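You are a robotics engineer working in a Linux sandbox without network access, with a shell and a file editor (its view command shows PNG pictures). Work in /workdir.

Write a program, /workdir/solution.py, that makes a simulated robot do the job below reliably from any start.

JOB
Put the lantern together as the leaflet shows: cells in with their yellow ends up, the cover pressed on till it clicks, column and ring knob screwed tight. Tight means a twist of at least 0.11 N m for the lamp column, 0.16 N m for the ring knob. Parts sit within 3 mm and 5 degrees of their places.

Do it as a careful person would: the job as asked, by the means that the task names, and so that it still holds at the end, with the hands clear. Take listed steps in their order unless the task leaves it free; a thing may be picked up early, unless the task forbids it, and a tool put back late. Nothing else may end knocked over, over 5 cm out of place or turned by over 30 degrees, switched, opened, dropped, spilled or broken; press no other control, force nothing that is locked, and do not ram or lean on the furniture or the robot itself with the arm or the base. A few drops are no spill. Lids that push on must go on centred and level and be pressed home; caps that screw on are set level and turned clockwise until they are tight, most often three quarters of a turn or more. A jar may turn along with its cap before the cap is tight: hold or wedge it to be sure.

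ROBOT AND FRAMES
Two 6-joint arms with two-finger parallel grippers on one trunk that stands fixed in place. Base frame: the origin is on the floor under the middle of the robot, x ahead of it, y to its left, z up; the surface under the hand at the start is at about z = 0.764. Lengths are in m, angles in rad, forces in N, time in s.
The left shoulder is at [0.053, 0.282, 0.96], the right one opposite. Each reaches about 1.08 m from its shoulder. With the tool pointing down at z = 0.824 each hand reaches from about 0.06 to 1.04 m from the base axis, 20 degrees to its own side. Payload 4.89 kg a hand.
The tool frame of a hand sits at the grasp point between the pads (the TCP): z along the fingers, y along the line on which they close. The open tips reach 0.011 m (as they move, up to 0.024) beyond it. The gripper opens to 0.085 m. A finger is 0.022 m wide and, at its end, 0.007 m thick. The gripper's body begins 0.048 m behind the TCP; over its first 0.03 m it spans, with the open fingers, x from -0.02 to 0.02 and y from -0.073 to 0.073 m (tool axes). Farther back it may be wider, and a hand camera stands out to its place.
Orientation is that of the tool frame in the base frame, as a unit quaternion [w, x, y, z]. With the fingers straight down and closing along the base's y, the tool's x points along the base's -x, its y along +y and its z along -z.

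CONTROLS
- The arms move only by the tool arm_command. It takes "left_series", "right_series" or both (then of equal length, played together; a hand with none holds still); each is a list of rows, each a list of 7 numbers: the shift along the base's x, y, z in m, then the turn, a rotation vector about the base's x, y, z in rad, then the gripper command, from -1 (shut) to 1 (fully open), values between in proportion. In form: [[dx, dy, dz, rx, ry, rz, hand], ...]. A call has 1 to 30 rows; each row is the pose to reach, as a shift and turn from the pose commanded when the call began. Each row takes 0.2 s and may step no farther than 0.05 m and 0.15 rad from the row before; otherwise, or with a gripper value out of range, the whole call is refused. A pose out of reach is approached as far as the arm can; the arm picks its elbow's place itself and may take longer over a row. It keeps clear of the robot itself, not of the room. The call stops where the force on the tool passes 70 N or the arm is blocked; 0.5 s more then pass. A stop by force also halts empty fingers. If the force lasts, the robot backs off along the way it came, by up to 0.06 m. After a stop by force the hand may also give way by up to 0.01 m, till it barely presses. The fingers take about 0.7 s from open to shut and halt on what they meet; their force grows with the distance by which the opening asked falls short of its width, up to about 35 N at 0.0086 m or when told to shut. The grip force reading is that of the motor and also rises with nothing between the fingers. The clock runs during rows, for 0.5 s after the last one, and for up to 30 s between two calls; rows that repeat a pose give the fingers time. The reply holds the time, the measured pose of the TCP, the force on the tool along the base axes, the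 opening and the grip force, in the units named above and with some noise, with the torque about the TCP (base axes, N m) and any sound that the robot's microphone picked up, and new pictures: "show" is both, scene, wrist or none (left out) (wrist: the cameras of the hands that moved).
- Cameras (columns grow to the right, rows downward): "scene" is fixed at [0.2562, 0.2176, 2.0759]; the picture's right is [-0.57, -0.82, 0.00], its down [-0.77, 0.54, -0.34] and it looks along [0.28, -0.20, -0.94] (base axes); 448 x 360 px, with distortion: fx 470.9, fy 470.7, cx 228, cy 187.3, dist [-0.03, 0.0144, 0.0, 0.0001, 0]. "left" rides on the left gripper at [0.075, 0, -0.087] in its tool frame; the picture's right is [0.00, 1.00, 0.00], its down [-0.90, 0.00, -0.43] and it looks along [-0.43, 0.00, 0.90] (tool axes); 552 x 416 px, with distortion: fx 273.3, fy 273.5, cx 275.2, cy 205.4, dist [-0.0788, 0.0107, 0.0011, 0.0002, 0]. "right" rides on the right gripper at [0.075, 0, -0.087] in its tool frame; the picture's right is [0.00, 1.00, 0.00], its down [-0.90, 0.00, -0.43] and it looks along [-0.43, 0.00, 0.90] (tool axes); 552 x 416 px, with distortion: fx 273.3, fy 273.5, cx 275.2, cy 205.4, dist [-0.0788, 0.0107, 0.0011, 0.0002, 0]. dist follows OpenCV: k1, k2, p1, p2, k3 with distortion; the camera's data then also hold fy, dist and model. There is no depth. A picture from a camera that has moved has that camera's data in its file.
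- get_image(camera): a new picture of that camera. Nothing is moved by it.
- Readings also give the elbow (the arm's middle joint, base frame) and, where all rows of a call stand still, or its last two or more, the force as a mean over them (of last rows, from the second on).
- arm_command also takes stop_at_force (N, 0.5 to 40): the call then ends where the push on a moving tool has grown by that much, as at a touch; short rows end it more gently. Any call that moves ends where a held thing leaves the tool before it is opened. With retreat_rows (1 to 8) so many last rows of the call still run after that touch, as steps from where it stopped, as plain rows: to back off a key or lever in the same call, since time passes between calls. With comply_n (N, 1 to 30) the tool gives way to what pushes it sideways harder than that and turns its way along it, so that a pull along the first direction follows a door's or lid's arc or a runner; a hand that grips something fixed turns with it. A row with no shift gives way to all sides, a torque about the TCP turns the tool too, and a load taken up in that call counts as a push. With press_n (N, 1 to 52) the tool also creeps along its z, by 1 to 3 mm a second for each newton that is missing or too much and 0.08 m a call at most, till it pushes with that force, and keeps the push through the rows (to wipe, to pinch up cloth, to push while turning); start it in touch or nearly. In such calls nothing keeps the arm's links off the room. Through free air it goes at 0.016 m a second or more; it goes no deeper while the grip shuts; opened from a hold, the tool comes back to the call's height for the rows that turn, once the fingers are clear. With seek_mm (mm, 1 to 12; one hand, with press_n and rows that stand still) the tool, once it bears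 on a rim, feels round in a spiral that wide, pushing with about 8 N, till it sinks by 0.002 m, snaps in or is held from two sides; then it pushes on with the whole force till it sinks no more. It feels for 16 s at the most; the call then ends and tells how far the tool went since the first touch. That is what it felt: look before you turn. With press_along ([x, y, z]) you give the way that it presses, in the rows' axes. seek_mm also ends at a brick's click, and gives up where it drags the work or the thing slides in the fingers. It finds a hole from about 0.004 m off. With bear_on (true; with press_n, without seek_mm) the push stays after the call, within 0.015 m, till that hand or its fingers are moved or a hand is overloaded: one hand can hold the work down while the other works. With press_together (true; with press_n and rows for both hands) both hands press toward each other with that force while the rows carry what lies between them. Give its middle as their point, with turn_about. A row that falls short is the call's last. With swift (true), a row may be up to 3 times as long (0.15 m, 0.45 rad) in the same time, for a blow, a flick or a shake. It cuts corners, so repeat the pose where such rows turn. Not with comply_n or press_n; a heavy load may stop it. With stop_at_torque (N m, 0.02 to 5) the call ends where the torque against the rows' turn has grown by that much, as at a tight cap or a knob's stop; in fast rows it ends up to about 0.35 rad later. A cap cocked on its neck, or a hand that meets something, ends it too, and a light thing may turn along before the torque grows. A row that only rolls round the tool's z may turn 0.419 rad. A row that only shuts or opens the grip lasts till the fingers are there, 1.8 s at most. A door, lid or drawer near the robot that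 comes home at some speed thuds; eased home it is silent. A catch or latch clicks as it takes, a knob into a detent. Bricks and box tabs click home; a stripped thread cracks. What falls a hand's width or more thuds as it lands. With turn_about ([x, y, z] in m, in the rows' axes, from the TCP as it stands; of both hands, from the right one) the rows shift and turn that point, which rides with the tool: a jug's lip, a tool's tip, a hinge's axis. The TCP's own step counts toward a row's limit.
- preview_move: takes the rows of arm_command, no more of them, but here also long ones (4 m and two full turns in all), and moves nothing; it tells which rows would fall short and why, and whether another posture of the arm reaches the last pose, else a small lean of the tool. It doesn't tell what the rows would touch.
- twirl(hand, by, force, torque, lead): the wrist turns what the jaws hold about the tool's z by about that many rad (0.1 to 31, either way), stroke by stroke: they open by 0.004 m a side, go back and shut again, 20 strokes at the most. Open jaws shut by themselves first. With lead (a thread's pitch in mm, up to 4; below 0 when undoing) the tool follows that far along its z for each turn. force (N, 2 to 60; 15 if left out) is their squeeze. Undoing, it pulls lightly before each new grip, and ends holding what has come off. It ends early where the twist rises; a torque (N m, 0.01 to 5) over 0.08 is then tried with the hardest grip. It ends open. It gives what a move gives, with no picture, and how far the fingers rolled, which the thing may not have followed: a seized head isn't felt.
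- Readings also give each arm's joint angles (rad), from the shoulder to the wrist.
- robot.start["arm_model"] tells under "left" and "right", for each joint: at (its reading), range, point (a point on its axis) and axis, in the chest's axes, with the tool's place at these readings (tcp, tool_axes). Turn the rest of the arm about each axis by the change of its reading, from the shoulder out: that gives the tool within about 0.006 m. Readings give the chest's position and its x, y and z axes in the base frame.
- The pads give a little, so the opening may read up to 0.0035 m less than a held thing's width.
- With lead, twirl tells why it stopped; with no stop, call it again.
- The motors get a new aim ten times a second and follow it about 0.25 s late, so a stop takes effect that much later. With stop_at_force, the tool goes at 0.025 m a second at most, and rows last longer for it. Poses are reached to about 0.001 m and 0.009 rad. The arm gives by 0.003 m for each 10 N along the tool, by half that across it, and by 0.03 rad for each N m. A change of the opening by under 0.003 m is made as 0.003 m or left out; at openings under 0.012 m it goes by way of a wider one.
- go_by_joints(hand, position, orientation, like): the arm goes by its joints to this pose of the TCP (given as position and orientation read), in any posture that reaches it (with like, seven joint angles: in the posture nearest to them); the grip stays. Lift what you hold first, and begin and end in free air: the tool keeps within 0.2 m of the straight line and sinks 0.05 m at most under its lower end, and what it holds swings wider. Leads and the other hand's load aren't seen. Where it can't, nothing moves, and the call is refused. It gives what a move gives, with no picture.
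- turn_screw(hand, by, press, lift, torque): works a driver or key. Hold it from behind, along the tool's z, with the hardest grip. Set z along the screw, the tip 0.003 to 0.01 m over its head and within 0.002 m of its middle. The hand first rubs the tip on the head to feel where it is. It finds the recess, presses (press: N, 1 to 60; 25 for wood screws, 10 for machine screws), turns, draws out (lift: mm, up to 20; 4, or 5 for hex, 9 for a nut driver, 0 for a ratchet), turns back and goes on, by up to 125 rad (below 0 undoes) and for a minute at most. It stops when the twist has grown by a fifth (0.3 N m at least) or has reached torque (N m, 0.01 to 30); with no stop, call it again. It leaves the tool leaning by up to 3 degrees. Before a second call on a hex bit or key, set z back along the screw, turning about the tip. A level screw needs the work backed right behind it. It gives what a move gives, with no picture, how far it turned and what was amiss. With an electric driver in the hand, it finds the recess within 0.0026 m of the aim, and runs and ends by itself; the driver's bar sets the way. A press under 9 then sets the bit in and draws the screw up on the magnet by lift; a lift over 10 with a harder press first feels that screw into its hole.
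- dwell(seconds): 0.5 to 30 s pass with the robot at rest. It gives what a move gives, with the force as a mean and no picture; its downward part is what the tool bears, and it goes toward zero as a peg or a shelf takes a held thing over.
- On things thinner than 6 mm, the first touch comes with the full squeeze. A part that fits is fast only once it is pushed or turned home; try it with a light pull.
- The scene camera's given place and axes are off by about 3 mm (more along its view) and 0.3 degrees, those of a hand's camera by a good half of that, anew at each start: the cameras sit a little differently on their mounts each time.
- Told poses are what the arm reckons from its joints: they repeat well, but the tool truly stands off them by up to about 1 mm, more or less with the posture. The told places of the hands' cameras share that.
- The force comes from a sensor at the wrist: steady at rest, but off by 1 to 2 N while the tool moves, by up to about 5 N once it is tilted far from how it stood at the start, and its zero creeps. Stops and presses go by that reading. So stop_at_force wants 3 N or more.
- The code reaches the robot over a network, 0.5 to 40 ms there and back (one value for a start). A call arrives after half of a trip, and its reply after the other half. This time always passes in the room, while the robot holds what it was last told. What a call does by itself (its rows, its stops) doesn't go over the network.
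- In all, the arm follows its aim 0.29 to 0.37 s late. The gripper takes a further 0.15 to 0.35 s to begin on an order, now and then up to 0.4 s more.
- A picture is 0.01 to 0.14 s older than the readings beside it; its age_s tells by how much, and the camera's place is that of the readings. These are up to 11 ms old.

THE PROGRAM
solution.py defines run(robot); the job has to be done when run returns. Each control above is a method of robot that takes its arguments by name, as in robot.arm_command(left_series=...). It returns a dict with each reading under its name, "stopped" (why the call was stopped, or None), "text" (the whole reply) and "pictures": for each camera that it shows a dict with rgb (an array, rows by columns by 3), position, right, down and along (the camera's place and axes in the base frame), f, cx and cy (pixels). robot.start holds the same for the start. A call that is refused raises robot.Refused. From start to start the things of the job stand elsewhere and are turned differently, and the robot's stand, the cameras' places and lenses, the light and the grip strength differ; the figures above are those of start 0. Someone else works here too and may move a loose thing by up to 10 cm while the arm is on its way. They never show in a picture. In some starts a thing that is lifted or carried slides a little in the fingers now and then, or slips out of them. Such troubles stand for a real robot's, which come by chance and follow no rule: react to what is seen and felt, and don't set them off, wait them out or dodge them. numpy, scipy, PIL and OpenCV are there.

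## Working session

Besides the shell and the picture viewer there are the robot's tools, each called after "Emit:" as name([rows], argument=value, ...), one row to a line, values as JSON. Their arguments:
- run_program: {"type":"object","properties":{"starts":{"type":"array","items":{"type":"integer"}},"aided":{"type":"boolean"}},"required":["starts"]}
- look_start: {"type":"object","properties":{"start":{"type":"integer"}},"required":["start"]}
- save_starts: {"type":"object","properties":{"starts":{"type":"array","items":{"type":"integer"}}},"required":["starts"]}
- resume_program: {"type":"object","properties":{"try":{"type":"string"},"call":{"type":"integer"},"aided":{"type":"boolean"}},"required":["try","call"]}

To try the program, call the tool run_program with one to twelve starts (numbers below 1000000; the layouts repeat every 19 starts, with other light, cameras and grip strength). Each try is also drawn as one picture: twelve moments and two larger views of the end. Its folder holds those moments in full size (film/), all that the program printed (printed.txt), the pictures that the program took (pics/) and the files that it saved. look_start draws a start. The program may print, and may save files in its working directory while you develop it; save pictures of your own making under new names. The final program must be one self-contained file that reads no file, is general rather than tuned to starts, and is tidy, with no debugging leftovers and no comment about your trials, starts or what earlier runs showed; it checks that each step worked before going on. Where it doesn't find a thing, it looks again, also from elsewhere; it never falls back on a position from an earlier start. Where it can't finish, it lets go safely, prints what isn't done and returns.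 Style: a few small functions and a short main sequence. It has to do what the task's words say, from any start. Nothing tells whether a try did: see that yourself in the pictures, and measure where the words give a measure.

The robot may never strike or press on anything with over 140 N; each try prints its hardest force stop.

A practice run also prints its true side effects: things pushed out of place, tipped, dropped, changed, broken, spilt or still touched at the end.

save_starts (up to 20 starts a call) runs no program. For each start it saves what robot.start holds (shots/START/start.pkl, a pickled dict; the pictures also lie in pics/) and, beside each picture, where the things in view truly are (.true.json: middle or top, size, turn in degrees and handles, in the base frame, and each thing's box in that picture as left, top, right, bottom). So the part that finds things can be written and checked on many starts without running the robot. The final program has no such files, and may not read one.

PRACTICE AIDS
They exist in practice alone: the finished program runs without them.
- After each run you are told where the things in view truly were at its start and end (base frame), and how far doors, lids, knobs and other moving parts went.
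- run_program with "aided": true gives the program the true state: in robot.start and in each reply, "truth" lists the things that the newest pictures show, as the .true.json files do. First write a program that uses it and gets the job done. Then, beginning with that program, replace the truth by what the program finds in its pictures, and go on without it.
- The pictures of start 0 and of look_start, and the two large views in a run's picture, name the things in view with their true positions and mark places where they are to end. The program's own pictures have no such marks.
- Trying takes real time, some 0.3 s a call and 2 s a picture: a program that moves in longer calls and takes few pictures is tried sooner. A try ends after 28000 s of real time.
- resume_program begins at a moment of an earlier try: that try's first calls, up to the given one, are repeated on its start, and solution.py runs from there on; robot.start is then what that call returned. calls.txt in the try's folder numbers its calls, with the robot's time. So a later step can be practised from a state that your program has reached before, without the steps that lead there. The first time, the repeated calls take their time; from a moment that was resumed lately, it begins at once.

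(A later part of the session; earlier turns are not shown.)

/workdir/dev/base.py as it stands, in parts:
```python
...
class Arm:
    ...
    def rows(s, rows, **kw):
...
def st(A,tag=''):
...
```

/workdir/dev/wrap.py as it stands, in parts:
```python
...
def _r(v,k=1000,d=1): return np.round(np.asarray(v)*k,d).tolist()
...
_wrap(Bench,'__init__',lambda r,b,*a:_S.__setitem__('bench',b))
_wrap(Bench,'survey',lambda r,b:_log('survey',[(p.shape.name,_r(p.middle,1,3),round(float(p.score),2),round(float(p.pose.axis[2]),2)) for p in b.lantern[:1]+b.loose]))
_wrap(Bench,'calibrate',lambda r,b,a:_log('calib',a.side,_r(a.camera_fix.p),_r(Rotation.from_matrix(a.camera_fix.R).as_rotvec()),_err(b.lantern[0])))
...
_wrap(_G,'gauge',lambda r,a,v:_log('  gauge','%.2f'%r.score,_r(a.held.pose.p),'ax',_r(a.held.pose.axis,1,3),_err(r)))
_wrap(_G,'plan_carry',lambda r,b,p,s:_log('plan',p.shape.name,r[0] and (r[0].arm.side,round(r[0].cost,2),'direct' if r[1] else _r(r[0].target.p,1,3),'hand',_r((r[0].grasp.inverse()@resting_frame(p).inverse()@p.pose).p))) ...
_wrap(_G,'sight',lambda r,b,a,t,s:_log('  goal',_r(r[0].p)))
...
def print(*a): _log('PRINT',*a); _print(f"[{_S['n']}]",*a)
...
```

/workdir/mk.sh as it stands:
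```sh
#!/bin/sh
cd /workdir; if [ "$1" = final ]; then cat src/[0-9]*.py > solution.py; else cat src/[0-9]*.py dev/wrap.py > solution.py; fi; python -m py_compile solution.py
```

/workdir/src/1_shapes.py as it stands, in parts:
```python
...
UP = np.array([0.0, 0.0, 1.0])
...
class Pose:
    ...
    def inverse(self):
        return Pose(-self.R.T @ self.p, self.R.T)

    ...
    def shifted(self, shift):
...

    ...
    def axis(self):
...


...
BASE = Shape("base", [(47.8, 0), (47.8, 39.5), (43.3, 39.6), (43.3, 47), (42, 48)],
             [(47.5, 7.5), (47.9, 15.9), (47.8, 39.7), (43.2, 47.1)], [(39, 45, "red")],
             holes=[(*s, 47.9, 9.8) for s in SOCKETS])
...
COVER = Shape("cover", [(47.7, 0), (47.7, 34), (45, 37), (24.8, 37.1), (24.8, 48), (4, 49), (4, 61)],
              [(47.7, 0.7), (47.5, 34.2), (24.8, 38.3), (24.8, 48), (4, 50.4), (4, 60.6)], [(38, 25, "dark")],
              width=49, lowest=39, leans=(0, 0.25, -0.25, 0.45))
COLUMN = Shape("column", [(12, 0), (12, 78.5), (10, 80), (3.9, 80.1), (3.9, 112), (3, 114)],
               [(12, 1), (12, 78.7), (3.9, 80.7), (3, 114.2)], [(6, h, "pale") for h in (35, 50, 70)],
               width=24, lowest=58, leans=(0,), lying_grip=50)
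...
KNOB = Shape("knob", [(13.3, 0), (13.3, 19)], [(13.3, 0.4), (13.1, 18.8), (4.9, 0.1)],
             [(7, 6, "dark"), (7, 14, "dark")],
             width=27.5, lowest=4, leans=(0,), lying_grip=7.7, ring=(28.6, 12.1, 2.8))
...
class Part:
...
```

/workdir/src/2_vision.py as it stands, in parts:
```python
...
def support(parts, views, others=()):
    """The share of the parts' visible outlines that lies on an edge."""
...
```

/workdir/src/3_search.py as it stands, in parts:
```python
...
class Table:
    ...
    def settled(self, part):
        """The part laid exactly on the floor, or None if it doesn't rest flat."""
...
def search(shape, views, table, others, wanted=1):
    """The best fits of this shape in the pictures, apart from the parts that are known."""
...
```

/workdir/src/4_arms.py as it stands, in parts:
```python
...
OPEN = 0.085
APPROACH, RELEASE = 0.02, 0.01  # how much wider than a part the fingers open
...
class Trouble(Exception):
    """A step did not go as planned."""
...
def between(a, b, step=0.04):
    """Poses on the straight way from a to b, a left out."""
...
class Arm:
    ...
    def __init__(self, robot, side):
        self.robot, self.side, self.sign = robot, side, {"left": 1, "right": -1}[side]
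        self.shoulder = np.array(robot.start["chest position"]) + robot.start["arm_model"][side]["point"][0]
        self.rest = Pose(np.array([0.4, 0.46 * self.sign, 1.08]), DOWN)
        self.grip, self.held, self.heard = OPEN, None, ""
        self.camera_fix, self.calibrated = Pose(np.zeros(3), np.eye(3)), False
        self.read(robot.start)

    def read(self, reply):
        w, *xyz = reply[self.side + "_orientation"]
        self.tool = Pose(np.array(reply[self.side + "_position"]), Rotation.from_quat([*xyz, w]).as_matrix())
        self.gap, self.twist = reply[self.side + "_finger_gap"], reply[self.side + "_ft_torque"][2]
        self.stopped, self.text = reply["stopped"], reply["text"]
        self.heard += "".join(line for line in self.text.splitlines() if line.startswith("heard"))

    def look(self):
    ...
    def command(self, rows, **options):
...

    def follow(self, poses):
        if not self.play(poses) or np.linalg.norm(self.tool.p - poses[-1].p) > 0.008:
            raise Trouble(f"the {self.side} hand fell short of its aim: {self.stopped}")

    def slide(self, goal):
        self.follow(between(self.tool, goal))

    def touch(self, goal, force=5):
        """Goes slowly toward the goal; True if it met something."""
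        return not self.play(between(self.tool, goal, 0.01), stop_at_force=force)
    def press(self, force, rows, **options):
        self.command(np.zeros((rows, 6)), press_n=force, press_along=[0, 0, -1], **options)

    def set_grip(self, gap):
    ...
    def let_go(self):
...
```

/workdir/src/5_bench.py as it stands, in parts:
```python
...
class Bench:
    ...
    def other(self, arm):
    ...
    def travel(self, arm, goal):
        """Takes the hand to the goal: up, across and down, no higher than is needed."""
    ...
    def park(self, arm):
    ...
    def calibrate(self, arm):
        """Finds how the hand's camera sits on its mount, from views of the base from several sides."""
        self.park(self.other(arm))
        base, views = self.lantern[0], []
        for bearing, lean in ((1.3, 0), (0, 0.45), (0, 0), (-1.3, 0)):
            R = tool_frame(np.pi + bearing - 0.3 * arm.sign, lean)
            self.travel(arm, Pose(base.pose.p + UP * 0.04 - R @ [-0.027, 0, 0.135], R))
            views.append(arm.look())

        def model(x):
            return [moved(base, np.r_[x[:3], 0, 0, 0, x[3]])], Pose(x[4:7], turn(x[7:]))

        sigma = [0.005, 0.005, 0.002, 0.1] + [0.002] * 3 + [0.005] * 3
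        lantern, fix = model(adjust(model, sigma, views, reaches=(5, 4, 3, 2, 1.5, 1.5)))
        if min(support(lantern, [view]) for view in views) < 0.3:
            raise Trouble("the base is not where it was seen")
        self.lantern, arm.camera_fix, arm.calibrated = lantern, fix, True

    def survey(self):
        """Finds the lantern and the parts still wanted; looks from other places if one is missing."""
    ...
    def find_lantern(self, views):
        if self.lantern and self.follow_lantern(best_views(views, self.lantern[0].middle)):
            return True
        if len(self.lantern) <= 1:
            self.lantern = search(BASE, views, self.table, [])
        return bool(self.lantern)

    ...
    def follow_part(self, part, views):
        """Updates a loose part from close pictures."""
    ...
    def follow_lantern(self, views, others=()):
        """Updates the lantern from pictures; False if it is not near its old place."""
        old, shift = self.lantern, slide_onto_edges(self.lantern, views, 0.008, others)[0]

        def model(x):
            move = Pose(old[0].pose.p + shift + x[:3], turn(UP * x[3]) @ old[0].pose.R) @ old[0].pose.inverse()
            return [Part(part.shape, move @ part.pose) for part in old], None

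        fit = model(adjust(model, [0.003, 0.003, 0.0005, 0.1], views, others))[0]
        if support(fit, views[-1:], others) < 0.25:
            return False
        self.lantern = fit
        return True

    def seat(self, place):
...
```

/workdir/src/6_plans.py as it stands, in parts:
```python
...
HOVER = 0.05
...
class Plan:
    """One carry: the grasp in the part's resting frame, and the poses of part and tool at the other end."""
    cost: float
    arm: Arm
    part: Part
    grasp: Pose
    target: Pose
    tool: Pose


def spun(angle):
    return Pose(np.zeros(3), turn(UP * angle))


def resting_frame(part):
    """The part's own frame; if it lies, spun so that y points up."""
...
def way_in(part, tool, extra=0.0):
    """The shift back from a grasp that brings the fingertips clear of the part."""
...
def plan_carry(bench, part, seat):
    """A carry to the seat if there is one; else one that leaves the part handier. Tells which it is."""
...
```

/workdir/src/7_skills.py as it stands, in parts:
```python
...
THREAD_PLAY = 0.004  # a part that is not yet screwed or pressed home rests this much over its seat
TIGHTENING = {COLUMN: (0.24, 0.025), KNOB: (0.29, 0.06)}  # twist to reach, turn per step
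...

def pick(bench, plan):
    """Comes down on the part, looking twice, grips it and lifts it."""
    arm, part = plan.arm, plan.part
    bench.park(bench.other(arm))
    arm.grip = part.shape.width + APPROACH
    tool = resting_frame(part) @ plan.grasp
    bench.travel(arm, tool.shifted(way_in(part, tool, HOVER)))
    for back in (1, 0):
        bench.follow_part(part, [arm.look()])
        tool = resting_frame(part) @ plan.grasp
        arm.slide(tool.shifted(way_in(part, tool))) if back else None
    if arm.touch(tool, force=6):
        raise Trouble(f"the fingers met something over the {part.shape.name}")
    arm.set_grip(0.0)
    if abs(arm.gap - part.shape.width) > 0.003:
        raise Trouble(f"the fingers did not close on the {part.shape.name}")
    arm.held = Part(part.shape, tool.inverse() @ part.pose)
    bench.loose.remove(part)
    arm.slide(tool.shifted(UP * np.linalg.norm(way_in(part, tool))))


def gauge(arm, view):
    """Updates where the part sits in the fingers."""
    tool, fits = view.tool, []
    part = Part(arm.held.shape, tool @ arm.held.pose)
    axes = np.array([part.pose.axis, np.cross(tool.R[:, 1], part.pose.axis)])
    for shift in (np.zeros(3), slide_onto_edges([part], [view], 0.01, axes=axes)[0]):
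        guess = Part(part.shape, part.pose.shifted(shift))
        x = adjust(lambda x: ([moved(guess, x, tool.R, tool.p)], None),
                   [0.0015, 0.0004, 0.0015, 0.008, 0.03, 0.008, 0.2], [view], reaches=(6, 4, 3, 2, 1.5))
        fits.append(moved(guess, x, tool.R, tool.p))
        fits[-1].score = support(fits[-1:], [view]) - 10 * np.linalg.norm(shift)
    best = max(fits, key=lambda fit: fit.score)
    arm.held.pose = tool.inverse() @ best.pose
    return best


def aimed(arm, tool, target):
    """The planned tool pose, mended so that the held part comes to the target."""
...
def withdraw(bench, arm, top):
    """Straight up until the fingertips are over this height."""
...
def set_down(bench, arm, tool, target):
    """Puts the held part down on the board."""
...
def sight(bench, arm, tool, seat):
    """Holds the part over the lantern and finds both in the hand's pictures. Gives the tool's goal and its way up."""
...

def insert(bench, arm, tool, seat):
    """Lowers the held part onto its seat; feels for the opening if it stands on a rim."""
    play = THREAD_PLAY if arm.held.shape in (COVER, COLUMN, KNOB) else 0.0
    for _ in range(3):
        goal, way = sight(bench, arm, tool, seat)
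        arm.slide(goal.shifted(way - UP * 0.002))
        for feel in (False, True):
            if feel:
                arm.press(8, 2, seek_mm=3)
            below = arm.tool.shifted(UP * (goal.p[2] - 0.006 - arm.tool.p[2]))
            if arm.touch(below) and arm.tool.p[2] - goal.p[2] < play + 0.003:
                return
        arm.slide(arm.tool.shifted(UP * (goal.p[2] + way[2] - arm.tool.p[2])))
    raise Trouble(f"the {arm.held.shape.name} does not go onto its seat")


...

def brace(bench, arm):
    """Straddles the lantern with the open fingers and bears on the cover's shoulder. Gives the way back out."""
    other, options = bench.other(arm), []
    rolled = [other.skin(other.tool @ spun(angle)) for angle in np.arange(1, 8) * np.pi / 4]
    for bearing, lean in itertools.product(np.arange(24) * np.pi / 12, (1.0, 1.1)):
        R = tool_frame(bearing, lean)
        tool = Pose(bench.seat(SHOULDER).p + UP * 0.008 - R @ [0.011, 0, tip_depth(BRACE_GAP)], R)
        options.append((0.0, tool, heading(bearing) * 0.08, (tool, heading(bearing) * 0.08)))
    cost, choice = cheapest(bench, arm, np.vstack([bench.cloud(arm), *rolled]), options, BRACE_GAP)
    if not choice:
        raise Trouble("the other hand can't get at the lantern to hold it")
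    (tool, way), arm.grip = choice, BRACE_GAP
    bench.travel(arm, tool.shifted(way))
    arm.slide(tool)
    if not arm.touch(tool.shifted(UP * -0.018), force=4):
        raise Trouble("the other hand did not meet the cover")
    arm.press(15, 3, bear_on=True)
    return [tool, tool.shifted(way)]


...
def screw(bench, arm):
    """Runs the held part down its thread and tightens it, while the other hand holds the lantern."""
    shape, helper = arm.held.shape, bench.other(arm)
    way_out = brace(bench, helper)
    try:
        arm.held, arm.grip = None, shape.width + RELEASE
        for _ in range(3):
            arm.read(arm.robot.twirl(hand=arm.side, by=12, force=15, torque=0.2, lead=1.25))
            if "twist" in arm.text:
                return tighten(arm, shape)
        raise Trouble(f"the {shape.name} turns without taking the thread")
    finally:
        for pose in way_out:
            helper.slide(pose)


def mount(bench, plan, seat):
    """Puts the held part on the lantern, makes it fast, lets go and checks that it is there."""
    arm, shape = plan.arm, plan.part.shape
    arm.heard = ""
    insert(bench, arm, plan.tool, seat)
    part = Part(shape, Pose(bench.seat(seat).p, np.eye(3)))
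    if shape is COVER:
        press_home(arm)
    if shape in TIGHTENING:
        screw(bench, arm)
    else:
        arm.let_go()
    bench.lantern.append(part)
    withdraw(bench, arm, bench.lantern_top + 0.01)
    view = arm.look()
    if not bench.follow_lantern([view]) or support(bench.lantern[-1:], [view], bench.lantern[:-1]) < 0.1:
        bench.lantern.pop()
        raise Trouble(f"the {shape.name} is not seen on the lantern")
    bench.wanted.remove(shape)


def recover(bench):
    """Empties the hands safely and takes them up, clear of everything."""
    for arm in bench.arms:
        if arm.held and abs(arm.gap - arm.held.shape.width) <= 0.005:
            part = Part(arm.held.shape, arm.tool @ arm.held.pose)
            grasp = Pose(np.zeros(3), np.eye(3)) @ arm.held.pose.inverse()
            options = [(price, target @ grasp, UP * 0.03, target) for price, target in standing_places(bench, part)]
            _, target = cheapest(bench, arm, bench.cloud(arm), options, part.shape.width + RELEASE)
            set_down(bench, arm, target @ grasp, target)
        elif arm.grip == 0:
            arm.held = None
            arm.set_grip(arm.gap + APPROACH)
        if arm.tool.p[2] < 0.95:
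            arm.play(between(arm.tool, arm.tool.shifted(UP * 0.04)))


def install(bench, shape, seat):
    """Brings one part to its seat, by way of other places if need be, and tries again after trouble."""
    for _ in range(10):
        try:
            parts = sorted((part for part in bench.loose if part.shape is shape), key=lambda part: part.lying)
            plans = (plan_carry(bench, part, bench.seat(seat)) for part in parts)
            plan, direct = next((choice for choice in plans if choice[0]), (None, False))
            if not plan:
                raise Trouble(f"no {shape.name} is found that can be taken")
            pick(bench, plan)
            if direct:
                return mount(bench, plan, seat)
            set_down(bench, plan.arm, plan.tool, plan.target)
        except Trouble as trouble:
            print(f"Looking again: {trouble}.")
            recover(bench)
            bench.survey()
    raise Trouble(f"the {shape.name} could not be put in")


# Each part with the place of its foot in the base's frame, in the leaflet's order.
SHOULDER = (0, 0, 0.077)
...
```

```bash
cd /workdir && head -75 runs/014_start0/log.txt | cut -c1-230; ls runs/014_start0/pics | head -5
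```

```text
[28 42s] calib right [-0.5, 1.8, -2.0] [-4.9, 0.4, 0.1] err [0.8, 0.0, -0.1] tilt 1.2/0
[39 64s] calib left [0.8, -0.0, 1.1] [-1.7, -0.9, -0.8] err [-0.1, -0.2, 0.5] tilt 1.2/0
[39 64s] survey [('base', [0.683, -0.03, 0.796], 0.0, 1.0), ('hood', [0.587, -0.284, 0.785], 0.66, 1.0), ('cover', [0.782, 0.173, 0.802], 0.46, 1.0), ('cell', [0.477, 0.144, 0.773], 0.68, -0.0), ('cell', [0.495, -0.015, 0.773], 0.
[39 64s] plan cell ('left', np.float64(0.75), 'direct', 'hand', [0.0, 0.0, 70.6])
[42 86s]   refit cell 0.55 moved [-0.2, -0.0, 0.0] err [-0.5, -0.1, 0.0] tilt 0.0/0
[44 87s]   refit cell 0.60 moved [0.1, 0.1, 0.0] err [-0.4, 0.0, 0.0] tilt 0.1/0
[45 89s]     arm_command l {'stop_at_force': 6} p [655.6, 222.4, 842.2] F [-0.4, -0.5, 0.8] gap 0.0376  []
[50 94s]   gauge 0.63 [1.1, -0.4, 70.9] ax [-0.007, 0.005, -1.0] err [-0.1, 0.1, -1.2] tilt 0.6/1
[50 94s]   lantern True 0.62 last 0.62 [682.9, -30.5, 772.6] err [-0.4, -0.1, 0.6] tilt 1.2/0
[50 94s]   goal [671.3, -9.9, 849.0]
[52 98s]     arm_command l {'stop_at_force': 5} p [672.0, -9.3, 848.5] F [0.0, -0.5, 1.0] gap 0.0185 STOP []
[55 100s]   lantern True 0.65 last 0.57 [683.0, -30.5, 772.8] err [-0.3, -0.1, 0.8] tilt 1.2/0
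[55 100s] plan cell ('left', np.float64(1.31), [0.562, -0.087, 0.772], 'hand', [25.1, 0.0, 52.4])
[60 110s]   refit cell 0.70 moved [0.1, -1.2, -0.0] err [1.1, -0.7, -0.0] tilt 90.0/90
[62 111s]   refit cell 0.62 moved [-0.2, 0.0, -0.0] err [0.9, -0.7, -0.0] tilt 90.0/90
[63 113s]     arm_command l {'stop_at_force': 6} p [454.1, 143.9, 792.1] F [0.4, -0.8, 1.7] gap 0.038  []
[69 123s]   gauge 0.70 [24.7, -0.5, 52.3] ax [-0.697, 0.002, -0.717] err [0.2, 0.0, -0.0] tilt 0.3/1
[71 126s]     arm_command l {'stop_at_force': 4} p [545.4, -76.6, 826.7] F [1.0, -1.9, 1.3] gap 0.0182 STOP []
[73 128s] plan cell ('right', np.float64(0.73), 'direct', 'hand', [0.0, 0.0, 70.6])
[78 138s]   refit cell 0.52 moved [0.4, 0.7, 0.0] err [-0.1, 0.4, 0.0] tilt 0.1/0
[80 140s]   refit cell 0.64 moved [-0.3, -0.0, -0.0] err [-0.4, 0.4, 0.0] tilt 0.0/0
[81 142s]     arm_command r {'stop_at_force': 6} p [561.3, -85.7, 842.5] F [0.2, 0.0, 0.4] gap 0.038  []
[86 146s]   gauge 0.62 [-0.3, -0.0, 70.6] ax [-0.001, 0.002, -1.0] err [-0.1, -0.1, -0.3] tilt 0.4/1
[86 146s]   lantern True 0.63 last 0.41 [683.9, -30.7, 772.7] err [0.6, -0.3, 0.7] tilt 1.2/0
[86 146s]   goal [671.7, -51.7, 849.5]
[88 151s]     arm_command r {'stop_at_force': 5} p [671.4, -51.5, 848.8] F [0.0, 0.2, 0.8] gap 0.0182 STOP []
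[91 153s]   lantern True 0.65 last 0.62 [683.7, -30.6, 772.4] err [0.4, -0.2, 0.4] tilt 1.2/0
[91 153s] plan cell ('right', np.float64(1.12), [0.562, -0.007, 0.772], 'hand', [25.1, -0.0, 52.4])
[96 163s]   refit cell 0.69 moved [-0.9, -0.4, 0.0] err [1.9, -0.2, 0.0] tilt 90.0/90
[98 164s]   refit cell 0.71 moved [0.1, -0.3, 0.0] err [2.0, -0.6, 0.0] tilt 90.0/90
[99 166s]     arm_command r {'stop_at_force': 6} p [470.7, -15.6, 790.9] F [0.6, 0.0, 1.9] gap 0.038  []
[105 176s]   gauge 0.58 [25.1, 0.2, 52.2] ax [-0.705, -0.0, -0.71] err [1.1, 0.5, -1.0] tilt 0.8/1
[107 178s]     arm_command r {'stop_at_force': 4} p [545.5, -16.6, 826.2] F [1.7, -3.7, 2.5] gap 0.0182 STOP []
[109 180s] plan cell ('right', np.float64(0.74), 'direct', 'hand', [0.0, -0.0, 70.6])
[113 185s]   refit cell 0.47 moved [0.3, -0.2, 0.0] err [0.1, -0.1, 0.0] tilt 0.1/0
[115 186s]   refit cell 0.60 moved [-0.6, -0.1, 0.0] err [-0.5, -0.2, 0.0] tilt 0.0/0
[116 188s]     arm_command r {'stop_at_force': 6} p [562.0, -6.8, 842.8] F [-0.1, 0.2, 0.8] gap 0.038  []
[122 194s]   gauge 0.66 [0.3, 0.5, 71.5] ax [0.003, -0.001, -1.0] err [0.5, 0.4, -0.9] tilt 0.1/0
[122 194s]   lantern True 0.70 last 0.61 [683.9, -30.4, 772.2] err [0.6, -0.0, 0.2] tilt 1.2/0
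[122 194s]   goal [708.4, -30.7, 849.9]
[124 199s]     arm_command r {'stop_at_force': 5} p [708.3, -30.7, 848.8] F [0.0, 0.4, 0.9] gap 0.0182 STOP []
[127 201s]   lantern True 0.66 last 0.45 [683.9, -30.7, 772.2] err [0.6, 0.7, 0.2] tilt 1.2/0
[127 201s] plan cover ('left', np.float64(0.4), 'direct', 'hand', [0.0, 0.0, 60.4])
[132 212s]   refit cover 0.57 moved [-0.2, -0.1, -0.2] err [-0.2, -0.2, 0.3] tilt 0.0/0
[134 213s]   refit cover 0.57 moved [-0.4, 0.1, 0.3] err [-0.6, -0.0, 0.6] tilt 0.0/0
[135 215s]     arm_command l {'stop_at_force': 6} p [781.3, 173.3, 832.5] F [-0.1, -0.7, 0.1] gap 0.0693  []
[141 222s]   gauge 0.48 [-0.1, 0.2, 59.8] ax [0.011, -0.002, -1.0] err [-1.1, 0.8, 1.4] tilt 0.6/0
[141 222s]   lantern True 0.66 last 0.55 [683.3, -30.6, 772.4] err [-0.0, 0.8, 0.4] tilt 1.2/0
[145 225s]   gauge 0.49 [-0.2, -0.2, 59.7] ax [0.013, 0.0, -1.0] err [-1.1, -0.2, 0.6] tilt 0.6/1
[145 225s]   lantern True 0.62 last 0.00 [683.3, -30.8, 772.4] err [-0.0, 0.6, 0.4] tilt 1.2/0
[145 225s]   goal [683.3, -30.2, 872.1]
[147 229s]     arm_command l {'stop_at_force': 5} p [683.1, -30.7, 874.0] F [0.0, -0.7, 1.1] gap 0.0488 STOP []
[148 231s]     arm_command l {'press_n': 25, 'press_along': [0, 0, -1]} p [683.7, -30.9, 872.5] F [-3.6, 1.0, 25.1] gap 0.0488  ['heard: snap']
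[150 234s] PRINT Looking again: the left hand fell short of its aim: None.
[168 259s]   lantern True 0.58 last 0.56 [686.0, -32.2, 771.9] err [1.7, -0.8, -0.1] tilt 1.2/0
[168 259s]   refit hood 0.67 moved [0.0, -0.0, 0.2] err [0.6, -0.3, 0.2] tilt 0.1/0
[168 259s]   refit column 0.57 moved [-0.2, 0.2, -0.0] err [1.0, -0.1, -0.0] tilt 0.1/0
[168 259s]   refit knob 0.61 moved [-2.3, 1.4, 0.0] err [1.0, 0.2, -0.7] tilt 90.0/90
[168 259s]   refit cone 0.46 moved [0.1, -0.1, 0.1] err [0.6, -0.6, 0.1] tilt 0.0/0
[168 259s]   refit globe 0.35 moved [0.2, -0.1, 0.3] err [0.9, -0.6, 0.8] tilt 0.3/0
[186 288s]   lantern True 0.35 last 0.26 [686.1, -31.9, 771.4] err [1.8, -0.5, -0.6] tilt 1.2/0
[186 288s]   refit hood 0.78 moved [0.7, 0.4, -0.3] err [1.2, 0.2, -0.3] tilt 0.1/0
[186 288s]   refit column 0.77 moved [-0.0, 0.1, 0.0] err [1.0, -0.0, 0.0] tilt 0.1/0
[186 288s]   refit knob 0.69 moved [0.1, 0.1, 0.1] err [1.0, 0.3, -0.6] tilt 90.0/90
[186 288s]   refit cone 0.46 moved [0.6, 0.4, -0.2] err [1.2, -0.2, -0.2] tilt 0.0/0
[186 288s]   refit globe 0.31 moved [-0.2, 0.7, 0.2] err [0.7, 0.1, 0.7] tilt 0.2/0
[186 288s] survey [('base', [0.686, -0.031, 0.795], 0.0, 1.0), ('hood', [0.587, -0.284, 0.785], 0.78, 1.0), ('column', [0.764, -0.17, 0.829], 0.77, 1.0), ('knob', [0.817, -0.197, 0.785], 0.69, -0.0), ('cone', [0.602, -0.188, 0.781
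[186 288s] PRINT Looking again: no cover is found that can be taken.
[204 317s]   lantern True 0.59 last 0.59 [686.0, -32.1, 771.5] err [1.7, -0.7, -0.5] tilt 1.2/0
[204 317s]   refit hood 0.66 moved [-0.5, -0.5, 0.1] err [0.7, -0.3, 0.1] tilt 0.1/0
[204 317s]   refit column 0.57 moved [0.1, -0.1, -0.0] err [1.1, -0.1, -0.0] tilt 0.1/0
[204 317s]   refit knob 0.60 moved [0.1, 0.0, 0.0] err [1.1, 0.3, -0.7] tilt 90.0/90
[204 317s]   refit cone 0.43 moved [-0.5, -0.3, 0.1] err [0.7, -0.5, 0.1] tilt 0.0/0
[204 317s]   refit globe 0.37 moved [0.1, -0.2, 0.3] err [0.8, -0.1, 0.8] tilt 0.2/0
[222 349s]   lantern True 0.44 last 0.40 [685.8, -32.1, 771.3] err [1.5, -0.7, -0.7] tilt 1.2/0
000_left.json
000_left.png
000_right.json
000_right.png
000_scene.json
```

View /workdir/runs/014_start0/film.png

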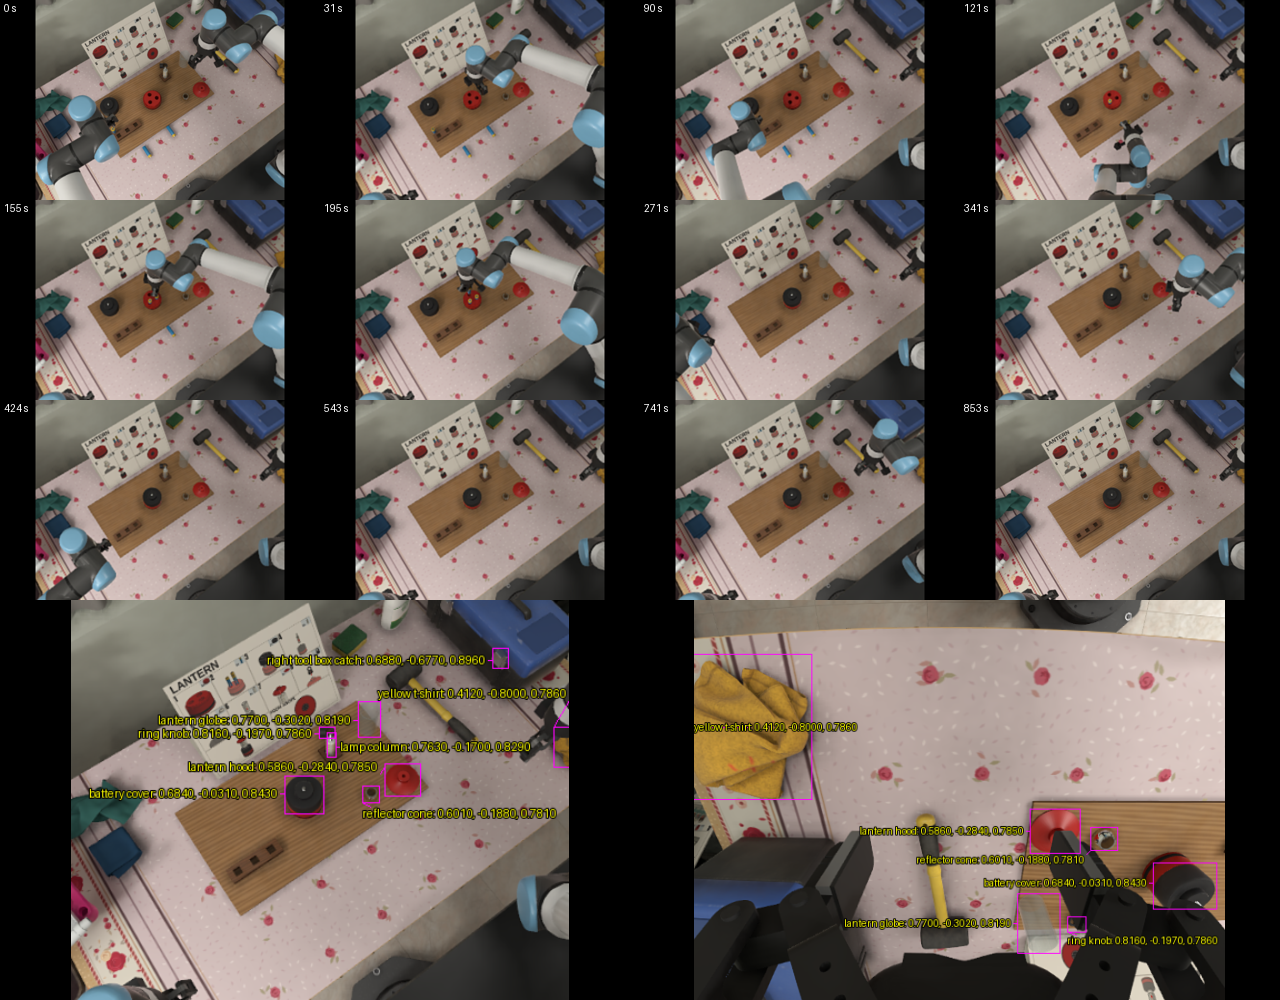

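```bash
cd /workdir && cat dev/base.py - > solution.py <<'E'
def run(robot):
    L=Arm(robot,'left'); st(L,'start'); L.grip=-1
    L.rows([[0,0,0,0,0,0,-1]]*2); st(L,'still')
    for i in range(4):
        L.rows([[0,0,0.002,0,0,0,-1]]); st(L,'up2')
E
```

```text
(no output)
```

Emit:
resume_program(try="014_start0", call=148)

```text
start 0: the program ran to its end; ended at 236 s after 5 calls; force stops 0; side effects: ln cover is still touched; picture: runs/015_start0/film.png
truly, at the start (base frame, m): rechargeable cell middle [0.655, 0.222, 0.804], turned -17.0 degrees; rechargeable cell middle [0.492, -0.015, 0.773], turned 89.0 degrees; rechargeable cell middle [0.476, 0.144, 0.773], turned 89.0 degrees; reflector cone middle [0.601, -0.188, 0.781], turned 16.0 degrees; lantern globe middle [0.77, -0.302, 0.819], turned -84.0 degrees; lantern hood middle [0.586, -0.284, 0.785], turned -77.0 degrees; battery cover middle [0.782, 0.173, 0.802], turned -64.0 degrees; lamp column middle [0.763, -0.17, 0.829], turned -90.0 degrees; ring knob middle [0.818, -0.199, 0.786], turned -32.0 degrees; lantern base middle [0.683, -0.03, 0.796], turned -90.0 degrees; lantern parts board middle [0.693, -0.03, 0.776], turned -90.0 degrees; rubber mallet middle [0.71, -0.5, 0.793], turned 6.0 degrees
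truly, at the end (base frame, m): rechargeable cell middle [0.673, -0.011, 0.81], turned -47.0 degrees; rechargeable cell middle [0.708, -0.032, 0.81], turned 2.0 degrees; rechargeable cell middle [0.672, -0.052, 0.81], turned -169.0 degrees; reflector cone middle [0.601, -0.188, 0.781], turned 16.0 degrees; lantern globe middle [0.77, -0.302, 0.819], turned -84.0 degrees; lantern hood middle [0.586, -0.284, 0.785], turned -77.0 degrees; battery cover middle [0.684, -0.031, 0.843], turned -81.0 degrees; lamp column middle [0.763, -0.17, 0.829], turned -90.0 degrees; ring knob middle [0.816, -0.197, 0.786], turned -32.0 degrees; lantern base middle [0.684, -0.031, 0.796], turned -90.0 degrees; lantern parts board middle [0.693, -0.03, 0.776], turned -90.0 degrees; lantern leaflet middle [0.977, -0.083, 0.897], turned -89.0 degrees; right tool box catch middle [0.688, -0.677, 0.896], turned to 0.0 degrees (shut 0.0, open 100.0); yellow t-shirt middle [0.412, -0.8, 0.786], its own corners (two of the hem, then the upper outer ends) [[0.361, -0.823, 0.767], [0.416, -0.794, 0.766], [0.444, -0.862, 0.765], [0.368, -0.685, 0.765]], the middle of its top edge [0.457, -0.765, 0.766], 22% lying open
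truly, parts that move: left tool box catch turns from 0 (shut) to 100 (open) degrees: 0 at the start, 0 to 0 on the way, 0 at the end; right tool box catch turns from 0 (shut) to 100 (open) degrees: 0 at the start, 0 to 0 on the way, 0 at the end
start [ 0.6836 -0.031   0.8727] F [-3.6  1.  25.1] T [ 0.22  0.07 -0.01] gap 0.0488 34.6 ['heard: snap']
still [ 0.6837 -0.0311  0.8727] F [-3.5  0.9 24.8] T [ 0.22  0.03 -0.01] gap 0.0488 35.3 []
up2 [ 0.6837 -0.0311  0.8727] F [-2.9  0.6 21.1] T [0.16 0.   0.  ] gap 0.0488 34.8 []
up2 [ 0.6838 -0.0311  0.8727] F [-2.   0.  17.4] T [ 0.15 -0.04  0.  ] gap 0.0488 35.1 []
up2 [ 0.6838 -0.0311  0.8727] F [-1.1 -0.6 13.3] T [ 0.16 -0.06 -0.02] gap 0.0488 34.7 []
up2 [ 0.6838 -0.0311  0.8727] F [-0.3 -1.1  9.6] T [ 0.15 -0.09 -0.02] gap 0.0488 35.2 []
```

```bash
cd /workdir && python - <<'E'
p='src/4_arms.py'; s=open(p).read()
s=s.replace('''        self.gap, self.twist = reply[self.side + "_finger_gap"], reply[self.side + "_ft_torque"][2]
''','''        self.gap, self.push, self.twist = (reply[self.side + "_finger_gap"], reply[self.side + "_ft_force"][2],
                                           reply[self.side + "_ft_torque"][2])
''')
a=s.index("    def follow(self"); b=s.index("    def slide(self")
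s=s[:a]+'''    def follow(self, poses):
        """Runs through the poses in free air, and mends what is left over at the end."""
        goal = poses[-1]
        if self.play(poses) and np.linalg.norm(self.tool.p - goal.p) > 0.002:
            self.play(between(self.tool, goal))
        if self.stopped or np.linalg.norm(self.tool.p - goal.p) > 0.005:
            raise Trouble(f"the {self.side} hand fell short of its aim")

'''+s[b:]
s=s.replace('''        self.command(np.zeros((rows, 6)), press_n=force, press_along=[0, 0, -1], **options)
''','''        """Pushes down; the push lasts until ease is called."""
        self.unloaded = self.push
        self.command(np.zeros((rows, 6)), press_n=force, press_along=[0, 0, -1], **options)

    def ease(self):
        for _ in range(4):
            if self.push - self.unloaded > 2:
                self.command([[0, 0, 0.0004 * (self.push - self.unloaded), 0, 0, 0]] * 2)
''').replace('''self.grip, self.held, self.heard = OPEN, None, ""''','''self.grip, self.held, self.heard, self.unloaded = OPEN, None, "", 0.0''')
open(p,'w').write(s)

p='src/5_bench.py'; s=open(p).read()
s=s.replace('''            self.lantern = search(BASE, views, self.table, [])
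''','''            self.lantern = [self.table.settled(base) or base for base in search(BASE, views, self.table, [])]
''').replace("[0.003, 0.003, 0.0005, 0.1], views, others","[0.003, 0.003, 0.0001, 0.1], views, others")
s=s.replace("sigma = [0.005, 0.005, 0.002, 0.1] + [0.002] * 3","sigma = [0.005, 0.005, 0.0005, 0.1] + [0.002] * 3")
open(p,'w').write(s)

p='src/7_skills.py'; s=open(p).read()
a=s.index("def pick("); b=s.index("def gauge(")
s=s[:a]+'''def take(bench, plan):
    """Comes down on the part, looking twice, and grips it. Gives the way up that clears its place."""
    arm, part = plan.arm, plan.part
    bench.park(bench.other(arm))
    arm.grip = part.shape.width + APPROACH
    bench.travel(arm, plan.pick.shifted(way_in(part, plan.pick, HOVER)))
    bench.follow_part(part, [arm.look()])
    arm.slide(plan.pick.shifted(way_in(part, plan.pick)))
    bench.follow_part(part, [arm.look()])
    if arm.touch(plan.pick, force=6):
        raise Trouble(f"the fingers met something over the {part.shape.name}")
    arm.set_grip(0.0)
    if abs(arm.gap - part.shape.width) > 0.003:
        raise Trouble(f"the fingers did not close on the {part.shape.name}")
    arm.held = Part(part.shape, plan.pick.inverse() @ part.pose)
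    bench.loose.remove(part)
    return UP * np.linalg.norm(way_in(part, plan.pick))


'''+s[b:]
a=s.index("def insert("); b=s.index("def brace(")
s=s[:a]+'''def lower(arm, goal):
    """Lowers the held part, feeling for the opening if it stands on a rim. True if it comes to its seat."""
    play = THREAD_PLAY if arm.held.shape in (COVER, COLUMN, KNOB) else 0.0
    for feel in (False, True):
        if feel:
            arm.press(8, 2, seek_mm=3)
            arm.ease()
        below = arm.tool.shifted(UP * (goal.p[2] - 0.006 - arm.tool.p[2]))
        if arm.touch(below) and arm.tool.p[2] - goal.p[2] < play + 0.003:
            return True
    return False


def insert(bench, arm, tool, seat):
    """Brings the held part over the lantern and down onto its seat."""
    for _ in range(3):
        goal, way = sight(bench, arm, tool, seat)
        arm.slide(goal.shifted(way - UP * 0.002))
        if lower(arm, goal):
            return
        arm.slide(arm.tool.shifted(UP * (goal.p[2] + way[2] - arm.tool.p[2])))
    raise Trouble(f"the {arm.held.shape.name} does not go onto its seat")


def press_home(arm):
    for force in (25, 40):
        arm.press(force, 10)
        arm.ease()
        if "snap" in arm.heard or "click" in arm.heard:
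            return
    raise Trouble("the cover did not click")


'''+s[b:]
s=s.replace('''    finally:
        for pose''','''    finally:
        helper.ease()
        for pose''')
a=s.index("def mount("); b=s.index("def recover(")
s=s[:a]+'''def fasten(bench, arm, seat):
    """Makes the seated part fast, lets go and checks that it is there."""
    shape = arm.held.shape
    if shape is COVER:
        press_home(arm)
    if shape in TIGHTENING:
        screw(bench, arm)
    else:
        arm.let_go()
    withdraw(bench, arm, max(bench.lantern_top, bench.seat(seat).p[2] + shape.length) + 0.01)
    bench.lantern.append(Part(shape, bench.seat(seat)))
    view = arm.look()
    if not bench.follow_lantern([view]) or support(bench.lantern[-1:], [view], bench.lantern[:-1]) < 0.1:
        bench.lantern.pop()
        raise Trouble(f"the {shape.name} is not seen on the lantern")
    bench.wanted.remove(shape)


'''+s[b:]
a=s.index("def install("); b=s.index("# Each part with")
s=s[:a]+'''def carry(bench, shape, seat):
    """One carry of a part of this shape. True if that has put it on the lantern."""
    def off_seat(part):
        return np.linalg.norm(part.pose.p - bench.seat(seat).p)

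    parts = sorted((part for part in bench.loose if part.shape is shape), key=lambda part: (part.lying, off_seat(part)))
    plans = (plan_carry(bench, part, bench.seat(seat)) for part in parts)
    plan, direct = next((choice for choice in plans if choice[0]), (None, False))
    if not plan:
        raise Trouble(f"no {shape.name} is found that can be taken")
    arm, way_up = plan.arm, take(bench, plan)
    if not direct or off_seat(plan.part) > 0.007 or not lower(arm, aimed(arm, arm.tool, bench.seat(seat))):
        arm.slide(arm.tool.shifted(way_up))
        if not direct:
            set_down(bench, arm, plan.tool, plan.target)
            return False
        insert(bench, arm, plan.tool, seat)
    fasten(bench, arm, seat)
    return True


def install(bench, shape, seat):
    """Brings one part to its seat, by way of other places if need be; after trouble it looks again."""
    troubles = 0
    for _ in range(12):
        try:
            if carry(bench, shape, seat):
                return
        except Trouble as trouble:
            troubles += 1
            if troubles > 3:
                raise
            print(f"Looking again: {trouble}.")
            recover(bench)
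            bench.loose.insert(0, Part(shape, bench.seat(seat)))
            bench.survey()
    raise Trouble(f"the {shape.name} could not be brought within reach")


'''+s[b:]
open(p,'w').write(s)
p='src/6_plans.py'; s=open(p).read()
s=s.replace('''    tool: Pose


def spun''','''    tool: Pose

    @property
    def pick(self):
        return resting_frame(self.part) @ self.grasp


def spun''')
open(p,'w').write(s)
p='dev/wrap.py'; s=open(p).read()
s=s.replace("[(p.shape.name,_r(p.middle,1,3),round(float(p.score),2),round(float(p.pose.axis[2]),2)) for p in b.lantern[:1]+b.loose]","' '.join('%s %.2f%s'%(p.shape.name,p.score,'~'*bool(p.lying)) for p in b.loose)").replace("round(r[0].cost,2)","round(float(r[0].cost),2)")
open(p,'w').write(s)
E
./mk.sh
```

```text
(no output)
```

Emit:
run_program(starts=[0,13], aided=true)

```text
start 0: the program ran to its end; ended at 704 s after 334 calls; force stops 0; side effects: none; picture: runs/016_start0/film.png
truly, at the start (base frame, m): rechargeable cell middle [0.655, 0.222, 0.804], turned -17.0 degrees; rechargeable cell middle [0.492, -0.015, 0.773], turned 89.0 degrees; rechargeable cell middle [0.476, 0.144, 0.773], turned 89.0 degrees; reflector cone middle [0.601, -0.188, 0.781], turned 16.0 degrees; lantern globe middle [0.77, -0.302, 0.819], turned -84.0 degrees; lantern hood middle [0.586, -0.284, 0.785], turned -77.0 degrees; battery cover middle [0.782, 0.173, 0.802], turned -64.0 degrees; lamp column middle [0.763, -0.17, 0.829], turned -90.0 degrees; ring knob middle [0.818, -0.199, 0.786], turned -32.0 degrees; lantern base middle [0.683, -0.03, 0.796], turned -90.0 degrees; lantern parts board middle [0.693, -0.03, 0.776], turned -90.0 degrees; rubber mallet middle [0.71, -0.5, 0.793], turned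 6.0 degrees
truly, at the end (base frame, m): reflector cone middle [0.685, -0.028, 0.87], turned 16.0 degrees; lantern globe middle [0.685, -0.027, 0.897], turned -71.0 degrees; lantern hood middle [0.685, -0.027, 0.951], turned -66.0 degrees; battery cover middle [0.685, -0.028, 0.843], turned -83.0 degrees; lamp column middle [0.685, -0.028, 0.919], turned -89.0 degrees; ring knob middle [0.685, -0.028, 0.986], turned 88.0 degrees; right tool box catch middle [0.688, -0.677, 0.896], turned to 0.0 degrees (shut 0.0, open 100.0); yellow t-shirt middle [0.412, -0.8, 0.786], its own corners (two of the hem, then the upper outer ends) [[0.361, -0.823, 0.767], [0.416, -0.794, 0.766], [0.444, -0.862, 0.765], [0.368, -0.685, 0.765]], the middle of its top edge [0.457, -0.765, 0.766], 22% lying open
truly, parts that move: right tool box catch turns from 0 (shut) to 100 (open) degrees: 0 at the start, 0 to 0 on the way, 0 at the end; left tool box catch turns from 0 (shut) to 100 (open) degrees: 0 at the start, 0 to 0 on the way, 0 at the end
[331] The lantern is together.
calls 334 clock 704 real 507 cpu 38

start 13: the program ran to its end; ended at 678 s after 326 calls; force stops 0; side effects: none; picture: runs/016_start13/film.png
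truly, at the start (base frame, m): rechargeable cell middle [0.646, 0.217, 0.804], turned 169.0 degrees; rechargeable cell middle [0.641, 0.022, 0.804], turned -26.0 degrees; rechargeable cell middle [0.686, 0.101, 0.804], turned 38.0 degrees; reflector cone middle [0.635, -0.257, 0.781], turned -2.0 degrees; lantern globe middle [0.973, -0.307, 0.817], turned 90.0 degrees; lantern hood middle [0.707, -0.36, 0.785], turned 69.0 degrees; battery cover middle [0.897, 0.122, 0.802], turned 45.0 degrees; lamp column middle [0.863, -0.22, 0.829], turned -90.0 degrees; ring knob middle [0.781, -0.258, 0.786], turned -169.0 degrees; lantern base middle [0.783, -0.08, 0.796], turned -90.0 degrees; lantern parts board middle [0.793, -0.08, 0.776], turned -90.0 degrees
truly, at the end (base frame, m): lantern globe middle [0.787, -0.079, 0.897], turned 100.0 degrees; lantern hood middle [0.787, -0.08, 0.951], turned 95.0 degrees; battery cover middle [0.786, -0.079, 0.843], turned 23.0 degrees; ring knob middle [0.786, -0.079, 0.986], turned -87.0 degrees
truly, parts that move: right tool box catch turns from 0 (shut) to 100 (open) degrees: 0 at the start, 0 to 0 on the way, 0 at the end; spray bottle trigger turns from 0 (shut) to 20 (open) degrees: -0 at the start, -0 to -0 on the way, -0 at the end
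[253] Looking again: the knob is no longer where it was.
[323] The lantern is together.
calls 326 clock 678 real 484 cpu 39
```

```bash
cd /workdir && wc -l src/*.py dev/*.py && cat mk.sh && ls runs
```

```text
  161 src/1_shapes.py
  204 src/2_vision.py
  216 src/3_search.py
  191 src/4_arms.py
  154 src/5_bench.py
  138 src/6_plans.py
  269 src/7_skills.py
   60 dev/base.py
   74 dev/bundle.py
   17 dev/camlib.py
   24 dev/lib.py
   15 dev/mont.py
   58 dev/plan_test.py
   25 dev/t1.py
   25 dev/t2.py
    8 dev/t3.py
   21 dev/t4.py
   13 dev/t5.py
   16 dev/t6.py
   18 dev/t7.py
   16 dev/t8.py
   56 dev/wrap.py
 1779 total
#!/bin/sh
cd /workdir; if [ "$1" = final ]; then cat src/[0-9]*.py > solution.py; else cat src/[0-9]*.py dev/wrap.py > solution.py; fi; python -m py_compile solution.py
002_start4
003_start4
004_start4
005_start4
006_start4
007_start4
008_start4
009_start4
010_start4
011_start4
012_start4
013_start0
013_start13
013_start2
014_start0
015_start0
016_start0
016_start13
```

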